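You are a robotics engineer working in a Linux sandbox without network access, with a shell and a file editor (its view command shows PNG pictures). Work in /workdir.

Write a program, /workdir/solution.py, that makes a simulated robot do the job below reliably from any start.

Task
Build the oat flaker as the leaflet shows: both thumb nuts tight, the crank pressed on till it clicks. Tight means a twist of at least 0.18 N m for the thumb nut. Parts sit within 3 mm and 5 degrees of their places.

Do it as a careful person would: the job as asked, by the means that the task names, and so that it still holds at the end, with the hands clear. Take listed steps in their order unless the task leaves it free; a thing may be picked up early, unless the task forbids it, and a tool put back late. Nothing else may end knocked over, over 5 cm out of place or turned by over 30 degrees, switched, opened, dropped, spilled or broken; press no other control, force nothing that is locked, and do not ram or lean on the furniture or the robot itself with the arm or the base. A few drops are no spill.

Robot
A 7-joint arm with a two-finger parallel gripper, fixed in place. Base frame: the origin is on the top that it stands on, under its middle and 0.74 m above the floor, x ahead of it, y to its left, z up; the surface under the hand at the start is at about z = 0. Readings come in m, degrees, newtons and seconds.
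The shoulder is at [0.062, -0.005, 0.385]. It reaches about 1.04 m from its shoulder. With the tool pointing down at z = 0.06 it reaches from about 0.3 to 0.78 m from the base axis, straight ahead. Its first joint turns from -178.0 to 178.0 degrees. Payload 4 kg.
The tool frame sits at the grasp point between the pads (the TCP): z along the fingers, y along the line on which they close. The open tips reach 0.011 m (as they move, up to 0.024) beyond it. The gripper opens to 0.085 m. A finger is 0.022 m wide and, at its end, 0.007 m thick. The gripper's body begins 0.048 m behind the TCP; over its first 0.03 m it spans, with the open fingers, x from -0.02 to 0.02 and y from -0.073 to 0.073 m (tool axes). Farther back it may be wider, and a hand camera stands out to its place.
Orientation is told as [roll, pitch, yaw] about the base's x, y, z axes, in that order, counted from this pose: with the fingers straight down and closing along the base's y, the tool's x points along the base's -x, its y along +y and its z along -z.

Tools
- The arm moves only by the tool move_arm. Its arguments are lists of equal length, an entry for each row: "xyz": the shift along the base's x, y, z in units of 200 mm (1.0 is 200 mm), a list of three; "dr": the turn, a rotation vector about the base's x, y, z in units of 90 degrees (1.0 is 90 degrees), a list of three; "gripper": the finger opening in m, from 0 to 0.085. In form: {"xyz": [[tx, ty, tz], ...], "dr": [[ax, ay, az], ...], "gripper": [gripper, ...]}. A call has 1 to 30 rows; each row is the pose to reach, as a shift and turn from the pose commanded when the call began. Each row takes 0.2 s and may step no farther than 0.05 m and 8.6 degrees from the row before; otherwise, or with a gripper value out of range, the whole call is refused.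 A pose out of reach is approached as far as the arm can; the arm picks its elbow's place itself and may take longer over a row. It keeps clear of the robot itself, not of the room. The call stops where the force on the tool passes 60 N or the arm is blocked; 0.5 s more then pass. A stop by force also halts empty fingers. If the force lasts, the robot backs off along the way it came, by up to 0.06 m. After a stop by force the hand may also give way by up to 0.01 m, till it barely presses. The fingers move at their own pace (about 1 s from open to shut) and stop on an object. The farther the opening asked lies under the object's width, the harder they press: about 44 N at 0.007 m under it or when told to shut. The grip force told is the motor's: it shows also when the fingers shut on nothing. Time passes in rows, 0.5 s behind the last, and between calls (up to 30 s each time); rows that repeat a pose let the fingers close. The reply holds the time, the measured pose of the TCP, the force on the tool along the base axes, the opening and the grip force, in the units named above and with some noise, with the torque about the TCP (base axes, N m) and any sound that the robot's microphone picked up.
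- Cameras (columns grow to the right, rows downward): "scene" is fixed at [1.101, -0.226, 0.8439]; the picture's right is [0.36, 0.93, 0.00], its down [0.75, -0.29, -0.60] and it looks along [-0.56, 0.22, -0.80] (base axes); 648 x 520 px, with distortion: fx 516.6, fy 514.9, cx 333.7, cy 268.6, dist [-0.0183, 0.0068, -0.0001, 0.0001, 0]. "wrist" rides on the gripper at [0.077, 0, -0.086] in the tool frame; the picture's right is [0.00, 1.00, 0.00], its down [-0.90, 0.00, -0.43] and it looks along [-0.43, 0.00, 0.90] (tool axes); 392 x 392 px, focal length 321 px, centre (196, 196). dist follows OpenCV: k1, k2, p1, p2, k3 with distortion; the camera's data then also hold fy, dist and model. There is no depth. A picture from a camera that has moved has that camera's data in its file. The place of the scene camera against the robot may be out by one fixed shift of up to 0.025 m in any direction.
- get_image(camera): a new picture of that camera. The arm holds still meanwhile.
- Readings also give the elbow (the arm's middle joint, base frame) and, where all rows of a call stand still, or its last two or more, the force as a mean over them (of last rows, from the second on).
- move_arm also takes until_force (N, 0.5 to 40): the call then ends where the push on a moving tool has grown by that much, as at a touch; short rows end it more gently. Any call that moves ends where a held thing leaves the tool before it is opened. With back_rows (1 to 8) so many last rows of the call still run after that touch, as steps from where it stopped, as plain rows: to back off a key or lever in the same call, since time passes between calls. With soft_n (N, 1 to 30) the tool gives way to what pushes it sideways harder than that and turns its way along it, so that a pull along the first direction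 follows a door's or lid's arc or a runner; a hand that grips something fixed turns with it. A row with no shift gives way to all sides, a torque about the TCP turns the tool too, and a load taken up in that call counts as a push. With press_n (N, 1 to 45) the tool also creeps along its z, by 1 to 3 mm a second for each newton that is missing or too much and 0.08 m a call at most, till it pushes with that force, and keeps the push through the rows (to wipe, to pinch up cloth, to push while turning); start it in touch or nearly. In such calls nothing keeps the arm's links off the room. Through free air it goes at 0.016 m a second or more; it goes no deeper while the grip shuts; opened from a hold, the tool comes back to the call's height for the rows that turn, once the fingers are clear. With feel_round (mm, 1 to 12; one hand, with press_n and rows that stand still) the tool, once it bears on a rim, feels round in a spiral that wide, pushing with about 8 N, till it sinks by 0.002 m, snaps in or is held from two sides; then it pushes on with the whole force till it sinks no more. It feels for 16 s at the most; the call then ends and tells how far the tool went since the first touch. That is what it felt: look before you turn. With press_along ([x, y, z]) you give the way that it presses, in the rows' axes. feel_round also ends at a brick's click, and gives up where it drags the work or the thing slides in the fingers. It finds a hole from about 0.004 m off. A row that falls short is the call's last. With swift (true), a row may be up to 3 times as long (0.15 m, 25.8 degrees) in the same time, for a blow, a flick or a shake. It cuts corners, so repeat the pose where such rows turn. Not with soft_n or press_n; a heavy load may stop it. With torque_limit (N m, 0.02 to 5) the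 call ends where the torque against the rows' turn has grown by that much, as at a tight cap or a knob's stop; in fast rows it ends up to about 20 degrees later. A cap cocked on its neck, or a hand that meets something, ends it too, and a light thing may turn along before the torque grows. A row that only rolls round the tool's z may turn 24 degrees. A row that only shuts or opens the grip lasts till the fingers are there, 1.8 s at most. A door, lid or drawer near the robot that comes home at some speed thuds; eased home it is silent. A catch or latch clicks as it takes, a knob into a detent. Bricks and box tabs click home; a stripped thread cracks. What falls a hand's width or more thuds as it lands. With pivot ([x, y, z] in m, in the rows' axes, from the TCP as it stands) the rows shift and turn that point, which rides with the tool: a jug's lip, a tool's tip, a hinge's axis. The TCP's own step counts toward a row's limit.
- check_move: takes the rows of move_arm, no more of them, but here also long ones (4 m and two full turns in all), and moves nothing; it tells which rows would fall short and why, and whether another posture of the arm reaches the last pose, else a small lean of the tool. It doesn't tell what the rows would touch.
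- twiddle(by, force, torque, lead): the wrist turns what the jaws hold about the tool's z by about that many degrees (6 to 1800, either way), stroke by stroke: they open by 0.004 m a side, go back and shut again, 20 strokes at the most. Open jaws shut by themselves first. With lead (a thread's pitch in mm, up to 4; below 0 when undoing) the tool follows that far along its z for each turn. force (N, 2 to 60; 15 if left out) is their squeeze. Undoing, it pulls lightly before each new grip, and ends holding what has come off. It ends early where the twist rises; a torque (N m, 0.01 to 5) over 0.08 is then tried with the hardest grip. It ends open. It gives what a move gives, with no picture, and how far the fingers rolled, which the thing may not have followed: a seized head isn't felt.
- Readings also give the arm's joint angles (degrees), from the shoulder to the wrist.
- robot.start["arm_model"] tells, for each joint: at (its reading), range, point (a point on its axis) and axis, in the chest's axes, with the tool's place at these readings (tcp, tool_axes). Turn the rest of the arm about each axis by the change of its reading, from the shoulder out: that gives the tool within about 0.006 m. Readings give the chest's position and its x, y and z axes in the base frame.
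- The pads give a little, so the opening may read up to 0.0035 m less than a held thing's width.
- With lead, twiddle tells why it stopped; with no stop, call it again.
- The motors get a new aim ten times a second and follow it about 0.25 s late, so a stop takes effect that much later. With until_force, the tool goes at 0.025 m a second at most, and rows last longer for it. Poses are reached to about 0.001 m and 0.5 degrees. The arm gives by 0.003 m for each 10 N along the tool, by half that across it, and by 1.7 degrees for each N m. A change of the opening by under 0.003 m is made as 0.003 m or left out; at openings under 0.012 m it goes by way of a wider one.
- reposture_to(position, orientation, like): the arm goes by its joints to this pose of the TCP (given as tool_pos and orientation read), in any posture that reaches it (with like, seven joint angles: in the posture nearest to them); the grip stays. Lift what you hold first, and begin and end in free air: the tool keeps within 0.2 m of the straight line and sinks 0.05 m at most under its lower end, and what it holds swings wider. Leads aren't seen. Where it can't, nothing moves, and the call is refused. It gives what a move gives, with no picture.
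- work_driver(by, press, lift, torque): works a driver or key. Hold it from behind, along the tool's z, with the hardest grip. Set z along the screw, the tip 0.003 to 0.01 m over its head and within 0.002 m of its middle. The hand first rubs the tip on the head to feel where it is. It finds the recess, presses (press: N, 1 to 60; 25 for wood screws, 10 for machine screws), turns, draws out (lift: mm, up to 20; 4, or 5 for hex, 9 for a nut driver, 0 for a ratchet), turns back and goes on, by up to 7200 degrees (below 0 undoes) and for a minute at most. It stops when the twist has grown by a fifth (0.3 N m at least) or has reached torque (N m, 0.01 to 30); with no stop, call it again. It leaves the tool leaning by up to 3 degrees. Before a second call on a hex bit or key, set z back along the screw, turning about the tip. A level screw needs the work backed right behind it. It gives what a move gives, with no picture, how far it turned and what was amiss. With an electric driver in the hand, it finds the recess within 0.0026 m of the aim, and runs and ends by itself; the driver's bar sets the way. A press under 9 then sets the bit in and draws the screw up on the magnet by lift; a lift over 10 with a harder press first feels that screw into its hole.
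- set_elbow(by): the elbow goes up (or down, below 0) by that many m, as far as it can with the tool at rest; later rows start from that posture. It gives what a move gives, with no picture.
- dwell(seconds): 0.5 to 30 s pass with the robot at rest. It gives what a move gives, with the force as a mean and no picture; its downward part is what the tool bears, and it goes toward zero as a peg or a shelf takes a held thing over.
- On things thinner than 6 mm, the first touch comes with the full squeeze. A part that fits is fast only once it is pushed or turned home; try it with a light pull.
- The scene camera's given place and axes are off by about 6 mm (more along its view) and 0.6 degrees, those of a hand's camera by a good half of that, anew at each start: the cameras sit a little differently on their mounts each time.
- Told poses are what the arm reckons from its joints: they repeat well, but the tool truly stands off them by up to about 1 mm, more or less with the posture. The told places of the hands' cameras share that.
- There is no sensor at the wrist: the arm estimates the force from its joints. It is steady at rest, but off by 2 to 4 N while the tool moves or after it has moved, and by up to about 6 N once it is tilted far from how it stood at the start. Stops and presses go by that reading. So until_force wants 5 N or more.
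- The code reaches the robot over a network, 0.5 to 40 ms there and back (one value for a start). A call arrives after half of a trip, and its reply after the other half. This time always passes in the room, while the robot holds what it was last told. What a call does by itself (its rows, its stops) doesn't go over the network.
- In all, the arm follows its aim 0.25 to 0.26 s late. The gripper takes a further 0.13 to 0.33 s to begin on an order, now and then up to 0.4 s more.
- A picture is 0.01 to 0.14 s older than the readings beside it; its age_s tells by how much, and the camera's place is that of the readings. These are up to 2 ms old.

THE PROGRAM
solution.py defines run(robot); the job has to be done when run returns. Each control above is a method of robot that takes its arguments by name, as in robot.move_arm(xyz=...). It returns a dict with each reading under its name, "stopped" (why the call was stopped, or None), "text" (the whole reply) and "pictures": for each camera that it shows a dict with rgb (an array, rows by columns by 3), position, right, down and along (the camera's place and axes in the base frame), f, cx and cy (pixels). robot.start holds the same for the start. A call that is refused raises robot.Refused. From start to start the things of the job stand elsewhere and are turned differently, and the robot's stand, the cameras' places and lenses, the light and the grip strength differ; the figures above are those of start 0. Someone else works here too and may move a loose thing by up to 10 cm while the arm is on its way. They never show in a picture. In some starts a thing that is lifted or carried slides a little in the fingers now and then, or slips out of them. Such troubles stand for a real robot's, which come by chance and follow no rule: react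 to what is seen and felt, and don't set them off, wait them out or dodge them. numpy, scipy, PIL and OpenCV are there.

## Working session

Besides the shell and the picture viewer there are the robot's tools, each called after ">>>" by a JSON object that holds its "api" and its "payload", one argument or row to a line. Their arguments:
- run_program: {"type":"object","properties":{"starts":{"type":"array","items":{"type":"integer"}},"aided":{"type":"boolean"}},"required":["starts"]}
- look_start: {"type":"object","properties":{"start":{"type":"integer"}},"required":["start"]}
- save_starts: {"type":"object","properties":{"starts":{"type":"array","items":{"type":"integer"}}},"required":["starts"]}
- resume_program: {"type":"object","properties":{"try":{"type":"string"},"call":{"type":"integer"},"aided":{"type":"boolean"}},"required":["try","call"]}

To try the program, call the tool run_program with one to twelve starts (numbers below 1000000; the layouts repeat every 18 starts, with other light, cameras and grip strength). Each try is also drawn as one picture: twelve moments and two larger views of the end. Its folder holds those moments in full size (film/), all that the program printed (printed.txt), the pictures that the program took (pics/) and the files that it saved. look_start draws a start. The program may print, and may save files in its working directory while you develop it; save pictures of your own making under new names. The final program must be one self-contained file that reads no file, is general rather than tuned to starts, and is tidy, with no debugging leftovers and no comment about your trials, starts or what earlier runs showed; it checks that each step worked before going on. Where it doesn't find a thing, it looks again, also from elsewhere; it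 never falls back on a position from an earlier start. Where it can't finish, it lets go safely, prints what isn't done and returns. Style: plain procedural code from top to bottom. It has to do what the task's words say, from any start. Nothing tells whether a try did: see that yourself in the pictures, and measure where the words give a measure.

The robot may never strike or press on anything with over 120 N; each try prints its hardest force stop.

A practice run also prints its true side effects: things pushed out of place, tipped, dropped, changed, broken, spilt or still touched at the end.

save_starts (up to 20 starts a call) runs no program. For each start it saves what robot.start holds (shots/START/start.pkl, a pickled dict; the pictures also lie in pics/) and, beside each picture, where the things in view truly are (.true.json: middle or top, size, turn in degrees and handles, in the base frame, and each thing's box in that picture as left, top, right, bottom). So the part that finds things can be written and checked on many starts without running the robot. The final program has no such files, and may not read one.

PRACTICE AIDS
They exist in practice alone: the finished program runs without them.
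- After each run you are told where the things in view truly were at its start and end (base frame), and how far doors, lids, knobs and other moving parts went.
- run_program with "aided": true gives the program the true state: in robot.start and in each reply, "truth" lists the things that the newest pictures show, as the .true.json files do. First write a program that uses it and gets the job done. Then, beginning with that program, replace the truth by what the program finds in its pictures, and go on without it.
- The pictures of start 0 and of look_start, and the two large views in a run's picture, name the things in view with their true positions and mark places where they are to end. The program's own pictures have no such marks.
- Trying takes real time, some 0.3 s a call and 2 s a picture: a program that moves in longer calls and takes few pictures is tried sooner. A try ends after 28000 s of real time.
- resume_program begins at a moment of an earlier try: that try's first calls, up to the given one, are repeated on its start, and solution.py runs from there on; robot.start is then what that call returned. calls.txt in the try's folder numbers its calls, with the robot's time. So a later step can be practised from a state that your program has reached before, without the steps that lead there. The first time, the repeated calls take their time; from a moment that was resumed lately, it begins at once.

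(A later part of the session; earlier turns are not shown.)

```bash
cd /workdir && ls && wc -l src/*.py && cat src/10_geometry.py src/20_parts.py
```

```text
both.sh
dev.py
dev_collect.py
e1.py
e2.py
e3.py
kin.py
lib0.py
measure.py
mk.sh
pics
runs
shots
solution.py
src
start0
t1.py
t2.py
t3.py
t4.py
tmp
  202 src/10_geometry.py
  164 src/20_parts.py
  218 src/30_arm.py
  171 src/40_camera.py
  136 src/50_fit.py
  218 src/60_search.py
  280 src/70_grips.py
 1389 total
"""Builds the oat flaker as its leaflet shows.

Every part is described by a few convex solids. These serve to fit the part's outline
in the wrist camera's pictures, and to plan grips and paths that touch nothing else.
A pose is a 4 x 4 matrix; lengths are in metres unless they are marked as mm.
"""
import itertools

import cv2
import numpy as np
from scipy.spatial.transform import Rotation

MM = 0.001
X, Y, Z = np.eye(3)


# ---------------------------------------------------------------- poses

def unit(v):
    v = np.asarray(v, float)
    return v / np.maximum(np.linalg.norm(v, axis=-1, keepdims=True), 1e-12)


def pose(position=(0, 0, 0), rotation=None):
    T = np.eye(4)
    T[:3, 3] = position
    if rotation is not None:
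        T[:3, :3] = rotation
    return T


def spin(axis, degrees):
    return Rotation.from_rotvec(unit(axis) * degrees, degrees=True).as_matrix()


def turn(axis, degrees):
    return pose(rotation=spin(axis, degrees))


def shifted(T, shift):
    return pose(shift) @ T


def inverse(T):
    return pose(-T[:3, 3] @ T[:3, :3], T[:3, :3].T)


def apply(T, points):
    return np.asarray(points) @ T[:3, :3].T + T[:3, 3]


def difference(A, B):
    """The turn (rotation vector, radians) and the shift that lead from pose B to pose A."""
    return np.r_[Rotation.from_matrix(A[:3, :3] @ B[:3, :3].T).as_rotvec(), A[:3, 3] - B[:3, 3]]


def nudged(T, step):
    return pose(T[:3, 3] + step[3:], Rotation.from_rotvec(step[:3]).as_matrix() @ T[:3, :3])


def gap(A, B):
    """Distance and angle (degrees) between two poses."""
    d = difference(A, B)
    return np.linalg.norm(d[3:]), np.degrees(np.linalg.norm(d[:3]))


def angle(a, b):
    return np.degrees(np.arccos(np.clip(unit(a) @ unit(b), -1, 1)))


def aligning(a, b):
    """The smallest rotation that takes direction a to direction b."""
    axis = np.cross(a, b)
    if np.linalg.norm(axis) < 1e-9:
        axis = np.cross(a, X if abs(unit(a)[0]) < 0.9 else Y)
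    return spin(axis, angle(a, b))


def heading(degrees):
    return spin(Z, degrees) @ X


# ---------------------------------------------------------------- solids and models

COLOURS = ["wood", "brass", "green", "red", "white", "steel", "black", "board"]


def solid(ring_a, ring_b, colour="black"):
    """A convex solid between two rings of corners (mm): its faces and its edges."""
    a, b = np.array(ring_a) * MM, np.array(ring_b) * MM
    n = len(a)
    corners = np.vstack([a, b])
    cap = np.cross(a[1] - a[0], a[2] - a[1])
    normals = unit(np.vstack([np.cross(np.roll(a, -1, 0) - a, b - a), cap, cap]))
    anchors = np.vstack([a, a[0], b[0]])
    normals *= np.sign(((anchors - corners.mean(0)) * normals).sum(1))[:, None]
    edges = []
    for i in range(n):
        j = (i + 1) % n
        edges += [(a[i], a[j], normals[i], normals[n]), (b[i], b[j], normals[i], normals[n + 1]),
                  (a[j], b[j], normals[i], normals[j])]
    return {"corners": corners, "normals": normals, "offsets": (normals * anchors).sum(1),
            "edges": edges, "colour": COLOURS.index(colour)}


def box(xs, ys, zs, colour="black"):
    ring = [(xs[0], ys[0]), (xs[1], ys[0]), (xs[1], ys[1]), (xs[0], ys[1])]
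    return solid([(x, y, zs[0]) for x, y in ring], [(x, y, zs[1]) for x, y in ring], colour)


def circle(centre, axis, radius, sides=24):
    a = np.arange(sides)[:, None] * 2 * np.pi / sides
    u = unit(np.cross(axis, X if abs(axis[0]) < 0.9 else Y))
    return np.asarray(centre) + radius * 1.005 * (np.cos(a) * u + np.sin(a) * np.cross(axis, u))


def cone(origin, axis, span, radii, colour="black", sides=24):
    radii = np.broadcast_to(radii, 2)
    return solid(*[circle(origin + axis * s, axis, r, sides) for s, r in zip(span, radii)], colour)


def rounded(xs, ys, z, radius):
    """The corners of a level rectangle with rounded corners."""
    centres = [(xs[1] - radius, ys[1] - radius), (xs[0] + radius, ys[1] - radius),
               (xs[0] + radius, ys[0] + radius), (xs[1] - radius, ys[0] + radius)]
    return np.array([(x, y, z) + radius * heading(90 * k + a)
                     for k, (x, y) in enumerate(centres) for a in (0, 22.5, 45, 67.5, 90)])


def distance(shape, points):
    """How far points in a model's own frame lie outside it (below zero: inside)."""
    depth = points @ shape["normals"].T - shape["offsets"]
    return np.maximum.reduceat(depth, shape["starts"], axis=1).min(1)


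def model(solids, rims=(), spacing=2.0 * MM):
    """Joins solids and the rims of their holes (ring, face normal); samples all true edges."""
    corners = np.vstack([s["corners"] for s in solids])
    middle = (corners.min(0) + corners.max(0)) / 2
    shape = {"solids": solids, "corners": corners, "middle": middle,
             "radius": np.linalg.norm(corners - middle, axis=1).max(),
             "normals": np.vstack([s["normals"] for s in solids]),
             "offsets": np.concatenate([s["offsets"] for s in solids]),
             "starts": np.cumsum([0] + [len(s["normals"]) for s in solids[:-1]])}
    edges = [e + (s["colour"],) for s in solids for e in s["edges"]]
    for ring, normal in rims:
        edges += [(a * MM, b * MM, normal, normal, 0) for a, b in zip(ring, np.roll(ring, -1, 0))]
    rows = []
    for a, b, first, second, colour in edges:
        count = max(1, round(np.linalg.norm(b - a) / spacing + 0.01))
        along = (np.arange(count)[:, None] + 0.5) / count
        rows.append(np.c_[a + along * (b - a), np.tile(np.r_[unit(b - a), first, second, colour], (count, 1))])
    point, tangent, first, second, colour = np.split(np.vstack(rows), [3, 6, 9, 12], axis=1)
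    bend = (first * second).sum(1)
    rim, sharp = bend > 0.9999, bend < 0.85

    def inside(a, b):
        return distance(shape, point + 0.2 * MM * (a * first + b * second)) < 0

    beside = inside(1, -1).astype(int) + inside(-1, 1)
    seam = sharp & ((beside == 2) | ((beside == 1) & ~inside(1, 1)))
    keep = rim | ~(seam | (distance(shape, point) < -0.1 * MM))
    shape.update(point=point[keep], tangent=tangent[keep], first=first[keep], second=second[keep],
                 crease=(sharp | rim)[keep], rim=rim[keep], colour=colour[keep, 0])
    return shape


def patches(shape, count=150):
    """Equal patches of a model's outer faces: their middles, area vectors and colours."""
    rows = []
    for s in shape["solids"]:
        a, b = np.split(s["corners"], 2)
        for i in range(len(a)):
            j = (i + 1) % len(a)
            for corners, face in (((a[i], a[j], b[i]), i), ((b[i], b[j], a[j]), i),
                                  ((a[i], a[j], a.mean(0)), -2), ((b[i], b[j], b.mean(0)), -1)):
                rows.append(np.r_[np.ravel(corners), s["normals"][face], s["colour"]])
    rows = np.array(rows)
    rows = rows[np.lexsort(np.round(rows[:, 9:12], 1).T)]
    area = np.cumsum(np.linalg.norm(np.cross(rows[:, 3:6] - rows[:, :3], rows[:, 6:9] - rows[:, :3]), axis=1)) / 2
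    rows = rows[np.searchsorted(area, (np.arange(count) + 0.5) / count * area[-1])]
    u, v = ((np.arange(count)[:, None] + 0.5) * (0.7548777, 0.5698403) % 1).T[..., None]
    u, v = np.where(u + v > 1, 1 - u, u), np.where(u + v > 1, 1 - v, v)
    points = rows[:, :3] * (1 - u - v) + rows[:, 3:6] * u + rows[:, 6:9] * v
    outer = distance(shape, points + 0.3 * MM * rows[:, 9:12]) > 0
    return points[outer], rows[outer, 9:12] * area[-1] / count, rows[outer, 12].astype(int)


def blocked(shape, points, eye, swell):
    """Which of the points a model, swollen by so much, hides from the eye (all in its frame)."""
    hidden = np.zeros(len(points), bool)
    rays = unit(points - eye)
    towards = shape["middle"] - eye
    near = np.flatnonzero(towards @ towards - (rays @ towards) ** 2 < (shape["radius"] + abs(swell)) ** 2)
    if len(near):
        slope = (eye - points[near]) @ shape["normals"].T
        slope[np.abs(slope) < 1e-12] = 1e-12
        t = (shape["offsets"] + swell - points[near] @ shape["normals"].T) / slope
        enter = np.maximum.reduceat(np.where(slope < 0, t, 0), shape["starts"], axis=1)
        leave = np.minimum.reduceat(np.where(slope > 0, t, 1), shape["starts"], axis=1)
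        hidden[near] = (np.maximum(enter, 0) < np.minimum(leave, 1)).any(1)
    return hidden


# ---------------------------------------------------------------- the parts (mm)

ORIGIN = np.zeros(3)
BOARD_TOP = 14 * MM


def holes(axis, height, places):
    """The rims, on both faces, of upright holes at (place along the axis, radius)."""
    return [(circle(axis * at + Z * z, Z, r), Z * side) for at, r in places for z, side in ((0, -1), (height, 1))]


def frame_model():
    solids = [box((-70, 70), (-60, 60), (0, 14), "black"), box((-31.2, 31.2), (38.2, 50), (14, 59.3), "wood")]
    for side in (-1, 1):
        solids.append(box(sorted((side * 31.2, side * 52.8)), (-49.8, 49.8), (14, 70.2), "wood"))
        for y, radius, top in ((-36, 2.9, 100.6), (0, 3.9, 124), (36, 2.9, 100.6)):
            foot = np.array([side * 42, y, 0])
            solids += [cone(foot, Z, (70.2, top - 1), radius, "steel", 16),
                       cone(foot, Z, (top - 1, top), (radius, radius - 1), "steel", 16)]
    return model(solids, spacing=3 * MM)


def scoop_model():
    xs, ys = (-29, 29), (-42.8, 42.8)
    return model([solid(rounded(xs, ys, 0, 4), rounded(xs, ys, 36, 4), "green"),
                  cone(Z * 20, -Y, (42.8, 52), 3.8, "wood"), cone(Z * 20, -Y, (52, 59.7), 7.9, "wood")],
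                 [(rounded((-26.6, 26.6), (-40.4, 40.4), 36, 2), Z)])


def bearing_model():
    blocks = [box((-8, 8), ys, (12.5, 21), "white") for ys in ((-48, -20), (-11, 11), (20, 48))]
    return model([box((-8, 8), (-48, 48), (0, 12.5), "white")] + blocks,
                 holes(Y, 21, ((-36, 3.5), (0, 4.5), (36, 3.5))))


def roller_model(colour, end):
    return model([cone(ORIGIN, X, (-32, 32), 15, colour), cone(ORIGIN, X, (-51.7, -32), 3.9, "steel", 16),
                  cone(ORIGIN, X, (32, end), 3.9, "steel", 16)])


def lathe_model(colour, sections, rims=()):
    return model([cone(ORIGIN, Z, span, radii, colour, 36) for span, radii in sections],
                 [(circle(Z * z, Z, r, 36), Z * side) for z, r, side in rims])


MODELS = {
    "frame": frame_model(),
    "scoop": scoop_model(),
    "bearing": bearing_model(),
    "idle roller": roller_model("steel", 51.7),
    "drive roller": roller_model("brass", 77.5),
    "keeper": model([box((-7.9, 7.9), (-48, 48), (0, 12), "black")], holes(Y, 12, ((-36, 3.5), (0, 4.5), (36, 3.5)))),
    "bridge": model([box((-56, 56), (-24, 24), (0, 8), "wood")], holes(X, 8, ((-42, 4.6), (0, 15.7), (42, 4.6)))),
    "nut": lathe_model("brass", (((0, 4), 8), ((4, 13.8), 12.7)), ((0, 4.6, -1), (13.8, 4.6, 1))),
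    "hopper": lathe_model("green", (((0, 7), 14.7), ((7, 21), 20.5), ((21, 42.5), (20.5, 29)), ((42.5, 66), 29)),
                          ((66, 25.9, 1),)),
    "lid": lathe_model("wood", (((0, 6), 25), ((6, 11), 29.3), ((11, 19), 8.1), ((19, 31), 10.8))),
    "crank": model([cone(ORIGIN, X, (0, 20.5), 10, "steel"), box((15.5, 20), (-5.5, 5.5), (-52, 0), "steel"),
                    cone(-Z * 50.2, X, (20, 50), 9.5, "red")], [(circle(ORIGIN, X, 4.4), -X)]),
    "board": model([solid(*[rounded((-430, 430), (-120, 120), z, 20) for z in (0, 14)], "board")], spacing=10 * MM),
    "leaflet": model([solid(*[[(x, 0, 0), (x, 134, 265), (x, 140, 265), (x, 193, 0)] for x in (-210, 210)], "white")],
                     spacing=10 * MM),
    "table": model([box((-2000, 2000), (-2000, 2000), (-300, 0))], spacing=1),
    "stand": model([box((-115, 115), (-135, 220), (0, 103)), cone(X * 60, Z, (103, 440), 55, sides=12),
                    cone(np.array([-75, 160, 0]), Z, (103, 900), 50, sides=12)], spacing=1),
    "rest": model([box((-45, 45), (-18, 18), (0, 8))], spacing=1),
    "cradle": model([box((-12, 12), (-18, 18), (0, 4))], spacing=1),
}

WORLD = {}


def put(name, kind, T):
    WORLD[name] = {"kind": kind, "T": T}


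def shape_of(name):
    return MODELS[WORLD[name]["kind"]]


def middle_of(name):
    return apply(WORLD[name]["T"], shape_of(name)["middle"])


def surface(solids, spacing):
    """Points spread over the faces of solids."""
    def between(a, b):
        count = int(np.ceil(np.linalg.norm(b - a, axis=-1).max() / spacing)) + 1
        return np.linspace(a, b, count)

    points = []
    for s in solids:
        a, b = np.split(s["corners"], 2)
        for i in range(len(a)):
            j = (i + 1) % len(a)
            edge = between(np.array([a[i], b[i]]), np.array([a[j], b[j]]))
            points.append(between(edge[:, 0], edge[:, 1]).reshape(-1, 3))
            points += [between(edge[:, k], ring.mean(0) + 0 * edge[:, k]).reshape(-1, 3) for k, ring in enumerate((a, b))]
    points = np.vstack(points)
    _, first = np.unique(np.round(points / spacing), axis=0, return_index=True)
    return np.vstack([points[first]] + [s["corners"] for s in solids if len(s["corners"]) <= 16])


def clearance(points, skip=(), limit=0.03):
    """The least distance of the points from the known things, up to the limit."""
    points = points.reshape(-1, 3)
    low, high = points.min(0) - limit, points.max(0) + limit
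    least = limit
    for name, thing in WORLD.items():
        if name in skip:
            continue
        shape = MODELS[thing["kind"]]
        corners = apply(thing["T"], shape["corners"])
        a, b = corners.min(0), corners.max(0)
        if (a > high).any() or (b < low).any():
            continue
        near = points[((points > a - least) & (points < b + least)).all(1)]
        if len(near):
            least = min(least, distance(shape, apply(inverse(thing["T"]), near)).min())
        if least < 0:
            break
    return least


# ---------------------------------------------------------------- the hand (mm, tool frame)

HAND_SHAPES = {}


def tip_reach(opening):
    """How far the finger tips stand out beyond the tool's centre."""
    return np.sqrt(0.0571 ** 2 - (opening / 2 - 0.005) ** 2) - 0.0323


def hand_shape(opening):
    """The hand at an opening: its fingers as a model, and fine and coarse points on all of it."""
    key = round(opening / MM)
    if key not in HAND_SHAPES:
        half, tip = key / 2, tip_reach(key * MM) / MM
        pads, links = [], []
        for side in (-1, 1):
            pads += [box((-11, 11), sorted((side * half, side * (half + 7.5))), (tip - 37.5, tip)),
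                     box((-8, 8), sorted((side * (half + 7.5), side * (half + 13.5))), (tip - 37.5, tip - 6))]
            outline = np.float32([(half + 1, tip - 38), (half + 14, tip - 36), (half + 32, tip - 42),
                                  (63 + 0.2 * half, -62 - 0.6 * half), (60, -98), (8, -98)])
            outline = cv2.convexHull(outline)[:, 0].astype(float)
            links.append(solid(*[[(x, side * y, z) for y, z in outline] for x in (-19.5, 19.5)]))
        palm = [(-22, -48), (22, -48), (43, -80), (43, -100), (-43, -100), (-43, -80)]
        links.append(solid(*[[(x, y, z) for y, z in palm] for x in (-19.5, 19.5)]))
        body = [cone(ORIGIN, Z, (-280, -95), 40, sides=16), box((-57, -30), (-15, 15), (-124, -83)),
                box((35, 99), (-16, 16), (-125, -80)), box((35, 81), (-48, 48), (-170, -134))]
        HAND_SHAPES[key] = {
            "model": model(pads + links, spacing=1), "whole": model(pads + links + body, spacing=1),
            "fine": np.vstack([surface(pads, 3 * MM), surface(links, 6 * MM), surface(body, 12 * MM)]),
            "coarse": np.vstack([surface(pads, 9 * MM), surface(links + body, 18 * MM)])}
    return HAND_SHAPES[key]


for part_shape in MODELS.values():
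    part_shape["patches"] = patches(part_shape, 150 if part_shape["radius"] < 0.08 else 400)
    if part_shape["radius"] < 0.15:
        part_shape["skin"] = surface(part_shape["solids"], 5 * MM)
```

```bash
cd /workdir && cat src/30_arm.py src/40_camera.py
```

```text
# ---------------------------------------------------------------- the arm

STATE = {}
TOOL_DOWN = np.diag([-1.0, 1.0, -1.0])
JOINT_MARGIN = np.radians([8, 6, 8, 5, 8, 6, 14])


def forward(q):
    """Tool poses, joint points and joint axes for rows of joint angles."""
    arm = STATE["arm"]
    R, t = np.tile(np.eye(3), (len(q), 1, 1)), np.zeros((len(q), 3))
    points, axes = [], []
    for j in range(7):
        points.append(R @ arm["point"][j] + t)
        axes.append(R @ arm["axis"][j])
        R = R @ Rotation.from_rotvec((q[:, j] - arm["at"][j])[:, None] * arm["axis"][j]).as_matrix()
        t = points[-1] - R @ arm["point"][j]
    T = np.tile(np.eye(4), (len(q), 1, 1))
    T[:, :3, :3], T[:, :3, 3] = R @ arm["tool"][:3, :3], R @ arm["tool"][:3, 3] + t
    return T, np.stack(points, 1), np.stack(axes, 1)


def postures(tools):
    """Elbow-up joint angles for tool poses, and whether each lies well within the arm's range."""
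    tools = np.reshape(tools, (-1, 4, 4))
    home, points, _ = (a[0] for a in forward(np.zeros((1, 7))))
    upper, fore = points[3, 2] - points[1, 2], points[5, 2] - points[3, 2]
    wrist = tools[:, :3, 3] - (home[2, 3] - points[5, 2]) * tools[:, :3, 2] - points[1] * (1, 0, 1)
    out = np.hypot(wrist[:, 0], wrist[:, 1])
    bend = np.arccos(np.clip(((wrist ** 2).sum(1) - upper ** 2 - fore ** 2) / (2 * upper * fore), -0.99, 0.995))
    q = np.zeros((len(tools), 7))
    q[:, 0], q[:, 3] = np.arctan2(wrist[:, 1], wrist[:, 0]), bend
    q[:, 1] = np.arctan2(out, wrist[:, 2]) - np.arctan2(fore * np.sin(bend), upper + fore * np.cos(bend))
    forearm = Rotation.from_euler("ZY", np.c_[q[:, 0], q[:, 1] + bend]).as_matrix()
    M = forearm.transpose(0, 2, 1) @ tools[:, :3, :3] @ home[:3, :3].T
    side = np.where(M[:, 0, 2] < -0.25 * np.abs(M[:, 1, 2]), -1, 1)
    q[:, 4] = -np.arctan2(side * M[:, 1, 2], side * M[:, 0, 2])
    q[:, 5] = side * np.arccos(np.clip(M[:, 2, 2], -1, 1))
    q[:, 6] = -np.arctan2(side * M[:, 2, 1], -side * M[:, 2, 0])
    free = [0, 1, 3, 4, 5, 6]
    for _ in range(5):
        T, points, axes = forward(q)
        error = np.c_[tools[:, :3, 3] - T[:, :3, 3],
                      0.3 * Rotation.from_matrix(tools[:, :3, :3] @ T[:, :3, :3].transpose(0, 2, 1)).as_rotvec()]
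        J = np.concatenate([np.cross(axes, T[:, None, :3, 3] - points), 0.3 * axes], 2)[:, free]
        step = np.linalg.solve(J @ J.transpose(0, 2, 1) + 1e-5 * np.eye(6), J @ error[..., None])[..., 0]
        q[:, free] += np.clip(step, -0.3, 0.3)
    low, high = STATE["arm"]["range"].T
    ok = (np.linalg.norm(error, axis=1) < 1.5 * MM) & ((q > low + JOINT_MARGIN) & (q < high - JOINT_MARGIN)).all(1)
    return q, ok & (q[:, 3] > np.radians(16)) & (np.abs(q[:, 5]) > np.radians(12))


def connect(robot):
    start, arm = robot.start, robot.start["arm_model"]
    chest = pose(start["chest position"], np.array(start["chest axes"]).T)
    STATE.clear()
    STATE["arm"] = {"at": np.radians(arm["at"]), "range": np.radians(arm["range"]),
                    "point": apply(chest, arm["point"]), "axis": unit(np.array(arm["axis"]) @ chest[:3, :3].T),
                    "tool": chest @ pose(arm["tcp"], Rotation.from_matrix(np.array(arm["tool_axes"]).T).as_matrix())}
    STATE.update(robot=robot, reply=start, opening=0.085, held=None)
    STATE["aim"] = tool()
    WORLD.clear()
    put("table", "table", pose())
    put("stand", "stand", pose())


def tool():
    reply = STATE["reply"]
    return pose(reply["tool_pos"], Rotation.from_euler("xyz", reply["orientation"], degrees=True).as_matrix() @ TOOL_DOWN)


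def joints():
    return np.radians(STATE["reply"]["joint angles"])


def width():
    return STATE["reply"]["width"]


def force():
    return np.array(STATE["reply"].get("mean force", STATE["reply"]["contact_force"]))


def note(reply, aim=None):
    """Keeps a reply, and the pose that the arm now aims at."""
    STATE["reply"] = reply
    STATE["aim"] = tool() if aim is None or reply["stopped"] or gap(aim, tool())[0] > 0.012 else aim
    return not reply["stopped"]


def move(goal, opening=None, step=0.03, rest=0, **options):
    """Moves the tool along a straight line; False if the move was stopped."""
    if opening is not None:
        STATE["opening"] = float(np.clip(opening, 0, 0.085))
    while True:
        start = STATE["aim"]
        way = difference(goal, start)
        count = max(1, int(np.ceil(max(np.linalg.norm(way[3:]) / step, np.degrees(np.linalg.norm(way[:3])) / 7))))
        shares = np.arange(1, min(count, 30 - rest) + 1) / count
        rows = np.r_[shares, [shares[-1]] * rest][:, None] * way
        reply = STATE["robot"].move_arm(xyz=(rows[:, 3:] / 0.2).tolist(), dr=(np.degrees(rows[:, :3]) / 90).tolist(),
                                        gripper=[STATE["opening"]] * len(rows), **options)
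        aim = nudged(start, rows[-1])
        if not note(reply, aim) or STATE["aim"] is not aim:
            return False
        if shares[-1] == 1:
            return True


def fingers(opening):
    return move(STATE["aim"], opening)


def settle(goal):
    """Moves through free air, and corrects until the reading agrees with the goal."""
    if not move(goal):
        return False
    for _ in range(3):
        off, turned = gap(goal, tool())
        if off < 0.25 * MM and turned < 0.2:
            break
        if not move(nudged(STATE["aim"], difference(goal, tool()))):
            return False
    return True


def carried(tools, opening, detail="coarse"):
    """Points on the hand, and on what it holds, at each of the tool poses."""
    points = hand_shape(opening)[detail]
    if STATE["held"]:
        points = np.vstack([points, apply(STATE["held"]["grip"], MODELS[STATE["held"]["kind"]]["skin"])])
    tools = np.reshape(tools, (-1, 4, 4))
    return points @ tools[:, :3, :3].transpose(0, 2, 1) + tools[:, None, :3, 3]


def links_clear(q):
    """Whether the forearm and the wrist keep off the things on the table."""
    points = forward(np.atleast_2d(q))[1]
    bones = np.concatenate([np.linspace(points[:, a], points[:, b], 6) for a, b in ((3, 5), (5, 6))])
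    return clearance(bones, ("stand",), 0.07) > 0.06 and clearance(points[:, 5], (), 0.07) > 0.06


def line(a, b, step=0.012):
    way = difference(b, a)
    count = int(np.ceil(max(np.linalg.norm(way[3:]), 0.15 * np.linalg.norm(way[:3])) / step)) + 1
    return np.array([nudged(a, s * way) for s in np.linspace(0, 1, max(count, 2))])


def line_reachable(tools):
    q, ok = postures(tools)
    return ok.all() and np.abs(np.diff(q, axis=0)).max() < 0.7 and links_clear(q)


def leg(start, q, goal, opening):
    """A free way between two poses: straight, or by the joints. None if there is none."""
    q_goal, ok = postures(goal)
    if not ok[0]:
        return None
    margin = min(0.014, min(clearance(carried(T, opening)) for T in (start, goal)) - 1.5 * MM)
    if np.abs(q_goal[0] - q).max() < 0.7 and abs(q[2]) < 0.25:
        tools = line(start, goal)
        if line_reachable(tools) and clearance(carried(tools, opening), limit=0.015) > margin:
            return {"goal": goal, "q": q_goal[0], "straight": True}
    path = np.linspace(q, q_goal[0], int(np.abs(q_goal[0] - q).max() / 0.04) + 3)
    tools = forward(path)[0]
    sag = min(start[2, 3], goal[2, 3]) - tools[:, 2, 3].min()
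    if sag < 0.04 and links_clear(path) and clearance(carried(tools, opening), limit=0.02) > max(margin, 0.012):
        return {"goal": goal, "q": q_goal[0], "straight": False}
    return None


def route(goal, opening):
    """Legs that lead to the goal, over the things between if need be."""
    start = STATE["aim"]
    floor = min(start[2, 3], goal[2, 3])
    for level in floor + np.array([0, 0.03, 0.06, 0.1, 0.15, 0.2, 0.27]):
        for back in (0, 0.06):
            ends = [shifted(T, Z * max(0, level - T[2, 3]) - back * T[:3, 2]) for T in (start, goal)]
            legs, here, q = [], start, joints()
            for stop in ends + [goal]:
                if gap(stop, here)[0] < 0.1 * MM and gap(stop, here)[1] < 0.05:
                    continue
                legs.append(leg(here, q, stop, opening))
                if legs[-1] is None:
                    break
                here, q = stop, legs[-1]["q"]
            if None not in legs:
                return legs
    return None


def travel(goal, opening=None):
    """Takes the hand through free air to a pose; False if there is no way or it was stopped."""
    robot = STATE["robot"]
    if opening is not None and abs(opening - STATE["opening"]) > MM:
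        if clearance(carried(STATE["aim"], opening)) < 4 * MM:
            move(shifted(STATE["aim"], -0.04 * STATE["aim"][:3, 2]))
        fingers(opening)
    legs = route(goal, width())
    if legs is None:
        return False
    for part in legs:
        T = part["goal"]
        if part["straight"]:
            arrived = move(T)
        else:
            try:
                angles = Rotation.from_matrix(T[:3, :3] @ TOOL_DOWN).as_euler("xyz", degrees=True)
                arrived = note(robot.reposture_to(position=T[:3, 3].tolist(), orientation=angles.tolist(),
                                                  like=np.degrees(part["q"]).tolist()), T)
            except robot.Refused:
                arrived = False
        if not arrived or gap(T, tool())[0] > 4 * MM:
            STATE["aim"] = tool()
            return False
    return True


# ---------------------------------------------------------------- pictures

def camera_pose(picture):
    axes = np.c_[picture["right"], picture["down"], picture["along"]]
    return pose(picture["position"], Rotation.from_matrix(axes).as_matrix())


def view_of(picture):
    rgb = cv2.GaussianBlur(picture["rgb"].astype(np.float32), (0, 0), 0.6)
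    return {"told": camera_pose(picture), "rgb": rgb, "tone": 16 * np.sqrt(rgb + 10), "f": picture["f"],
            "centre": np.array([picture["cx"], picture["cy"]]) - 0.5, "size": np.array(rgb.shape[1::-1])}


def ramp(value, zero, one):
    return np.clip((value - zero) / (one - zero), 0, 1)


def board_places(view):
    """Where on the board's plane each pixel's ray ends, in the board's own frame."""
    eye = inverse(WORLD["board"]["T"]) @ eye_of(view)
    uv = np.stack(np.meshgrid(*map(np.arange, view["size"])), -1)
    rays = np.dstack([(uv - view["centre"]) / view["f"], np.ones(uv.shape[:2])]) @ eye[:3, :3].T
    return eye[:2, 3] + rays[..., :2] * (eye[2, 3] - BOARD_TOP) / np.maximum(-rays[..., 2:], 0.05)


def board_tones(view, tones):
    """The board's own colour round each pixel of a view: it tells the light that falls there."""
    grid = np.mgrid[-0.4:0.4:81j, -0.1:0.1:21j, BOARD_TOP:BOARD_TOP:1j].reshape(3, -1).T
    grid = apply(WORLD["board"]["T"], grid)
    uv = pixels(view, grid)
    found = sample(tones, uv[None])[0]
    tint = found[:, :2] - found[:, 1:]
    good = in_picture(view, uv) & ~covered(view, grid, ("board",))
    known = STATE.setdefault("board tones", [])
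    usual = np.median(known or found[good], axis=0)
    good &= np.abs(tint - (usual[:2] - usual[1:])).max(1) < 0.13
    if good.sum() < 15:
        return usual
    known.append(np.median(found[good], axis=0))
    good &= found[:, 1] > known[-1][1] - 0.7
    cells = np.pad(np.where(good[:, None], found, np.nan).reshape(81, 21, 3), ((5, 5), (5, 5), (0, 0)), constant_values=np.nan)
    windows = np.lib.stride_tricks.sliding_window_view(cells, (11, 11), (0, 1)).reshape(81, 21, 3, -1)
    local = np.nanmedian(np.concatenate([windows, np.tile(known[-1][:, None], (81, 21, 1, 12))], axis=3), axis=3)
    return sample(local.astype(np.float32), np.clip((board_places(view) + (0.4, 0.1)) / 0.01, 0, (80, 20))[..., ::-1])


def sort_colours(view):
    """How well each pixel suits each colour, judged against the board's blue; one map below the other."""
    tones = np.log(view["rgb"] + 10)
    red, light, blue = (tones - board_tones(view, tones)).transpose(2, 0, 1)
    orange, yellow, warm = red - light, light - blue, red - blue
    green = ramp(yellow - orange, 0.07, 0.2) * ramp(orange, 0.16, 0.08)
    woody = ramp(orange - 0.1 * yellow, 0.28, 0.34)
    grey = ramp(warm, 0.44, 0.34) * (1 - green)
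    glare = ramp(view["rgb"][..., 0], 232, 246) * ramp(warm, 0.27, 0.35)
    ripple = cv2.morphologyEx(np.float32(light), cv2.MORPH_GRADIENT, np.ones((3, 3)))
    fluted = ramp(cv2.medianBlur(cv2.erode(cv2.blur(ripple, (3, 3)), np.ones((5, 5))), 5), 0.035, 0.07)
    maps = {"wood": woody * ramp(orange, 0.85, 0.7),
            "brass": (1 - woody) * ramp(orange, 0.1, 0.2)
            * np.maximum(glare, ramp(warm, 0.33, 0.43) * ramp(light + warm, 0.42, 0.68)),
            "green": green,
            "red": ramp(orange, 0.68, 0.9),
            "white": grey * ramp(warm, 0.1, 0.19) * ramp(light, -0.6, -0.25),
            "steel": grey * ramp(warm + 0.1 * np.clip(light, 0, 0.3) + 0.06 * fluted, 0.035, 0.095) * ramp(light, -0.9, -0.5),
            "black": ramp(warm, 0.52, 0.38) * (1 - green) * ramp(light - 2 * np.clip(warm, -0.05, 0.1), -0.55, -0.85),
            "board": ramp(warm, 0.16, 0.06) * (1 - green) * ramp(light, -1.2, -0.8)}
    view["colours"] = np.vstack([maps[name] for name in COLOURS]).astype(np.float32)
    view["on board"] = np.float32((np.abs(board_places(view)) < (0.422, 0.114)).all(-1))


def snap():
    """A wrist picture, with where the tool stood for it."""
    view = view_of(STATE["robot"].get_image(camera="wrist")["pictures"]["wrist"])
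    view.update(tool=view["told"] @ inverse(STATE["told mount"]), opening=width(), holding=())
    if STATE["held"]:
        view["holding"] = ((MODELS[STATE["held"]["kind"]], view["tool"] @ STATE["held"]["grip"]),)
    sort_colours(view)
    return view


def eye_of(view):
    return view["tool"] @ STATE["mount"] if "tool" in view else view["told"]


def project(view, points):
    """Pixels of points that are given in the camera's frame."""
    return points[..., :2] / np.maximum(points[..., 2:], 1e-3) * view["f"] + view["centre"]


def pixels(view, points):
    return project(view, apply(inverse(eye_of(view)), points))


def sample(image, uv, method=cv2.INTER_LINEAR):
    uv = np.clip(uv, -1e4, 1e4).astype(np.float32)
    return cv2.remap(image, uv[..., 0], uv[..., 1], method)


def in_picture(view, uv, border=3):
    return ((uv > border) & (uv < view["size"] - 1 - border)).all(-1)


def board_in_scene(view):
    """The board's rough pose: the rectangle that is bluest against its surroundings, seen from above."""
    cell = 0.005
    xs = np.arange(-1.1, 1.1, cell)
    grid = np.stack(list(np.meshgrid(xs, xs)) + [np.full((len(xs), len(xs)), BOARD_TOP)], -1)
    uv = pixels(view, grid)
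    rgb = sample(view["rgb"], uv) + 8
    seen = in_picture(view, uv).astype(np.float32)
    blue = np.clip(np.log(rgb[..., 2] / rgb[..., 0]), -0.5, 0.25) * seen
    best = (-np.inf, None)
    for yaw in range(0, 180, 2):
        warp = cv2.getRotationMatrix2D((len(xs) / 2, len(xs) / 2), yaw, 1)
        sums = [[cv2.boxFilter(cv2.warpAffine(a, warp, a.shape), -1, size, normalize=False, borderType=cv2.BORDER_CONSTANT)
                 for size in ((173, 49), (187, 63))] for a in (blue, seen)]
        (inner, outer), (inner_seen, outer_seen) = sums
        score = (inner / (inner_seen + 800) - (outer - inner) / (outer_seen - inner_seen + 300)) * np.sqrt(inner_seen + 1)
        row, column = np.unravel_index(score.argmax(), score.shape)
        if score[row, column] > best[0]:
            at = cv2.invertAffineTransform(warp) @ (column, row, 1) * cell + xs[0]
            best = (score[row, column], pose((*at, 0), spin(Z, yaw)))
    return best[1]


def hidden(points, eye, skip=()):
    """Which of the points the known things hide from an eye."""
    result = np.zeros(len(points), bool)
    for name, thing in WORLD.items():
        if name not in skip and thing["kind"] not in ("table", "rest", "cradle"):
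            back = inverse(thing["T"])
            swell = -0.7 * MM if thing["kind"] == "board" else 0.4 * MM
            result |= blocked(MODELS[thing["kind"]], apply(back, points), apply(back, eye), swell)
    return result


def viewpoints(target, reach, slant, apart=(), skip=(), size=0.02):
    """Tool poses from which the camera sees a target at a distance and slant, the handiest first.

    Directions within 35 degrees of those in `apart` count as less good."""
    leans = [np.eye(3)] + [spin(heading(a), tilt) for tilt in (15, 28, 42) for a in range(0, 360, 45)]
    turns = np.array([lean @ spin(Z, yaw) @ TOOL_DOWN for lean in leans for yaw in range(0, 360, 20)])
    ray = STATE["mount"][:3, :3] @ unit([0, -0.1, 1])
    tools = np.tile(np.eye(4), (len(turns), 1, 1))
    tools[:, :3, :3] = turns
    tools[:, :3, 3] = target - turns @ (STATE["mount"][:3, 3] + reach * ray)
    rays = turns @ ray
    q, ok = postures(tools)
    cost = (np.abs(np.degrees(np.arccos(-rays[:, 2])) - slant) / 15) ** 2 + 0.7 * np.abs(q - joints()).max(1)
    for other in apart:
        cost += 4 * np.maximum(0, 1 - np.degrees(np.arccos(np.clip(rays @ unit(other), -1, 1))) / 35)
    spots = target + size * np.array([ORIGIN, X, -X, Y, -Y])
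    found = []
    for i in np.flatnonzero(ok)[np.argsort(cost[ok])]:
        if len(found) >= 3 and cost[i] > sorted(c for c, _ in found)[2]:
            break
        if clearance(carried(tools[i], width()), limit=0.02) > 0.015 and links_clear(q[i]):
            found.append((cost[i] + 8 * hidden(spots, apply(tools[i], STATE["mount"][:3, 3]), skip).mean(), i))
    return [tools[i] for _, i in sorted(found)[:3]]


def look(target, reach, slant, earlier=(), skip=(), size=0.02):
    """A picture of a target, from another side than the earlier views. None if no place serves."""
    apart = [target - eye_of(view)[:3, 3] for view in earlier]
    for scale in (1, 1.25, 1.6):
        for T in viewpoints(target, reach * scale, slant, apart, skip, size):
            if travel(T):
                return snap()
    return None
```

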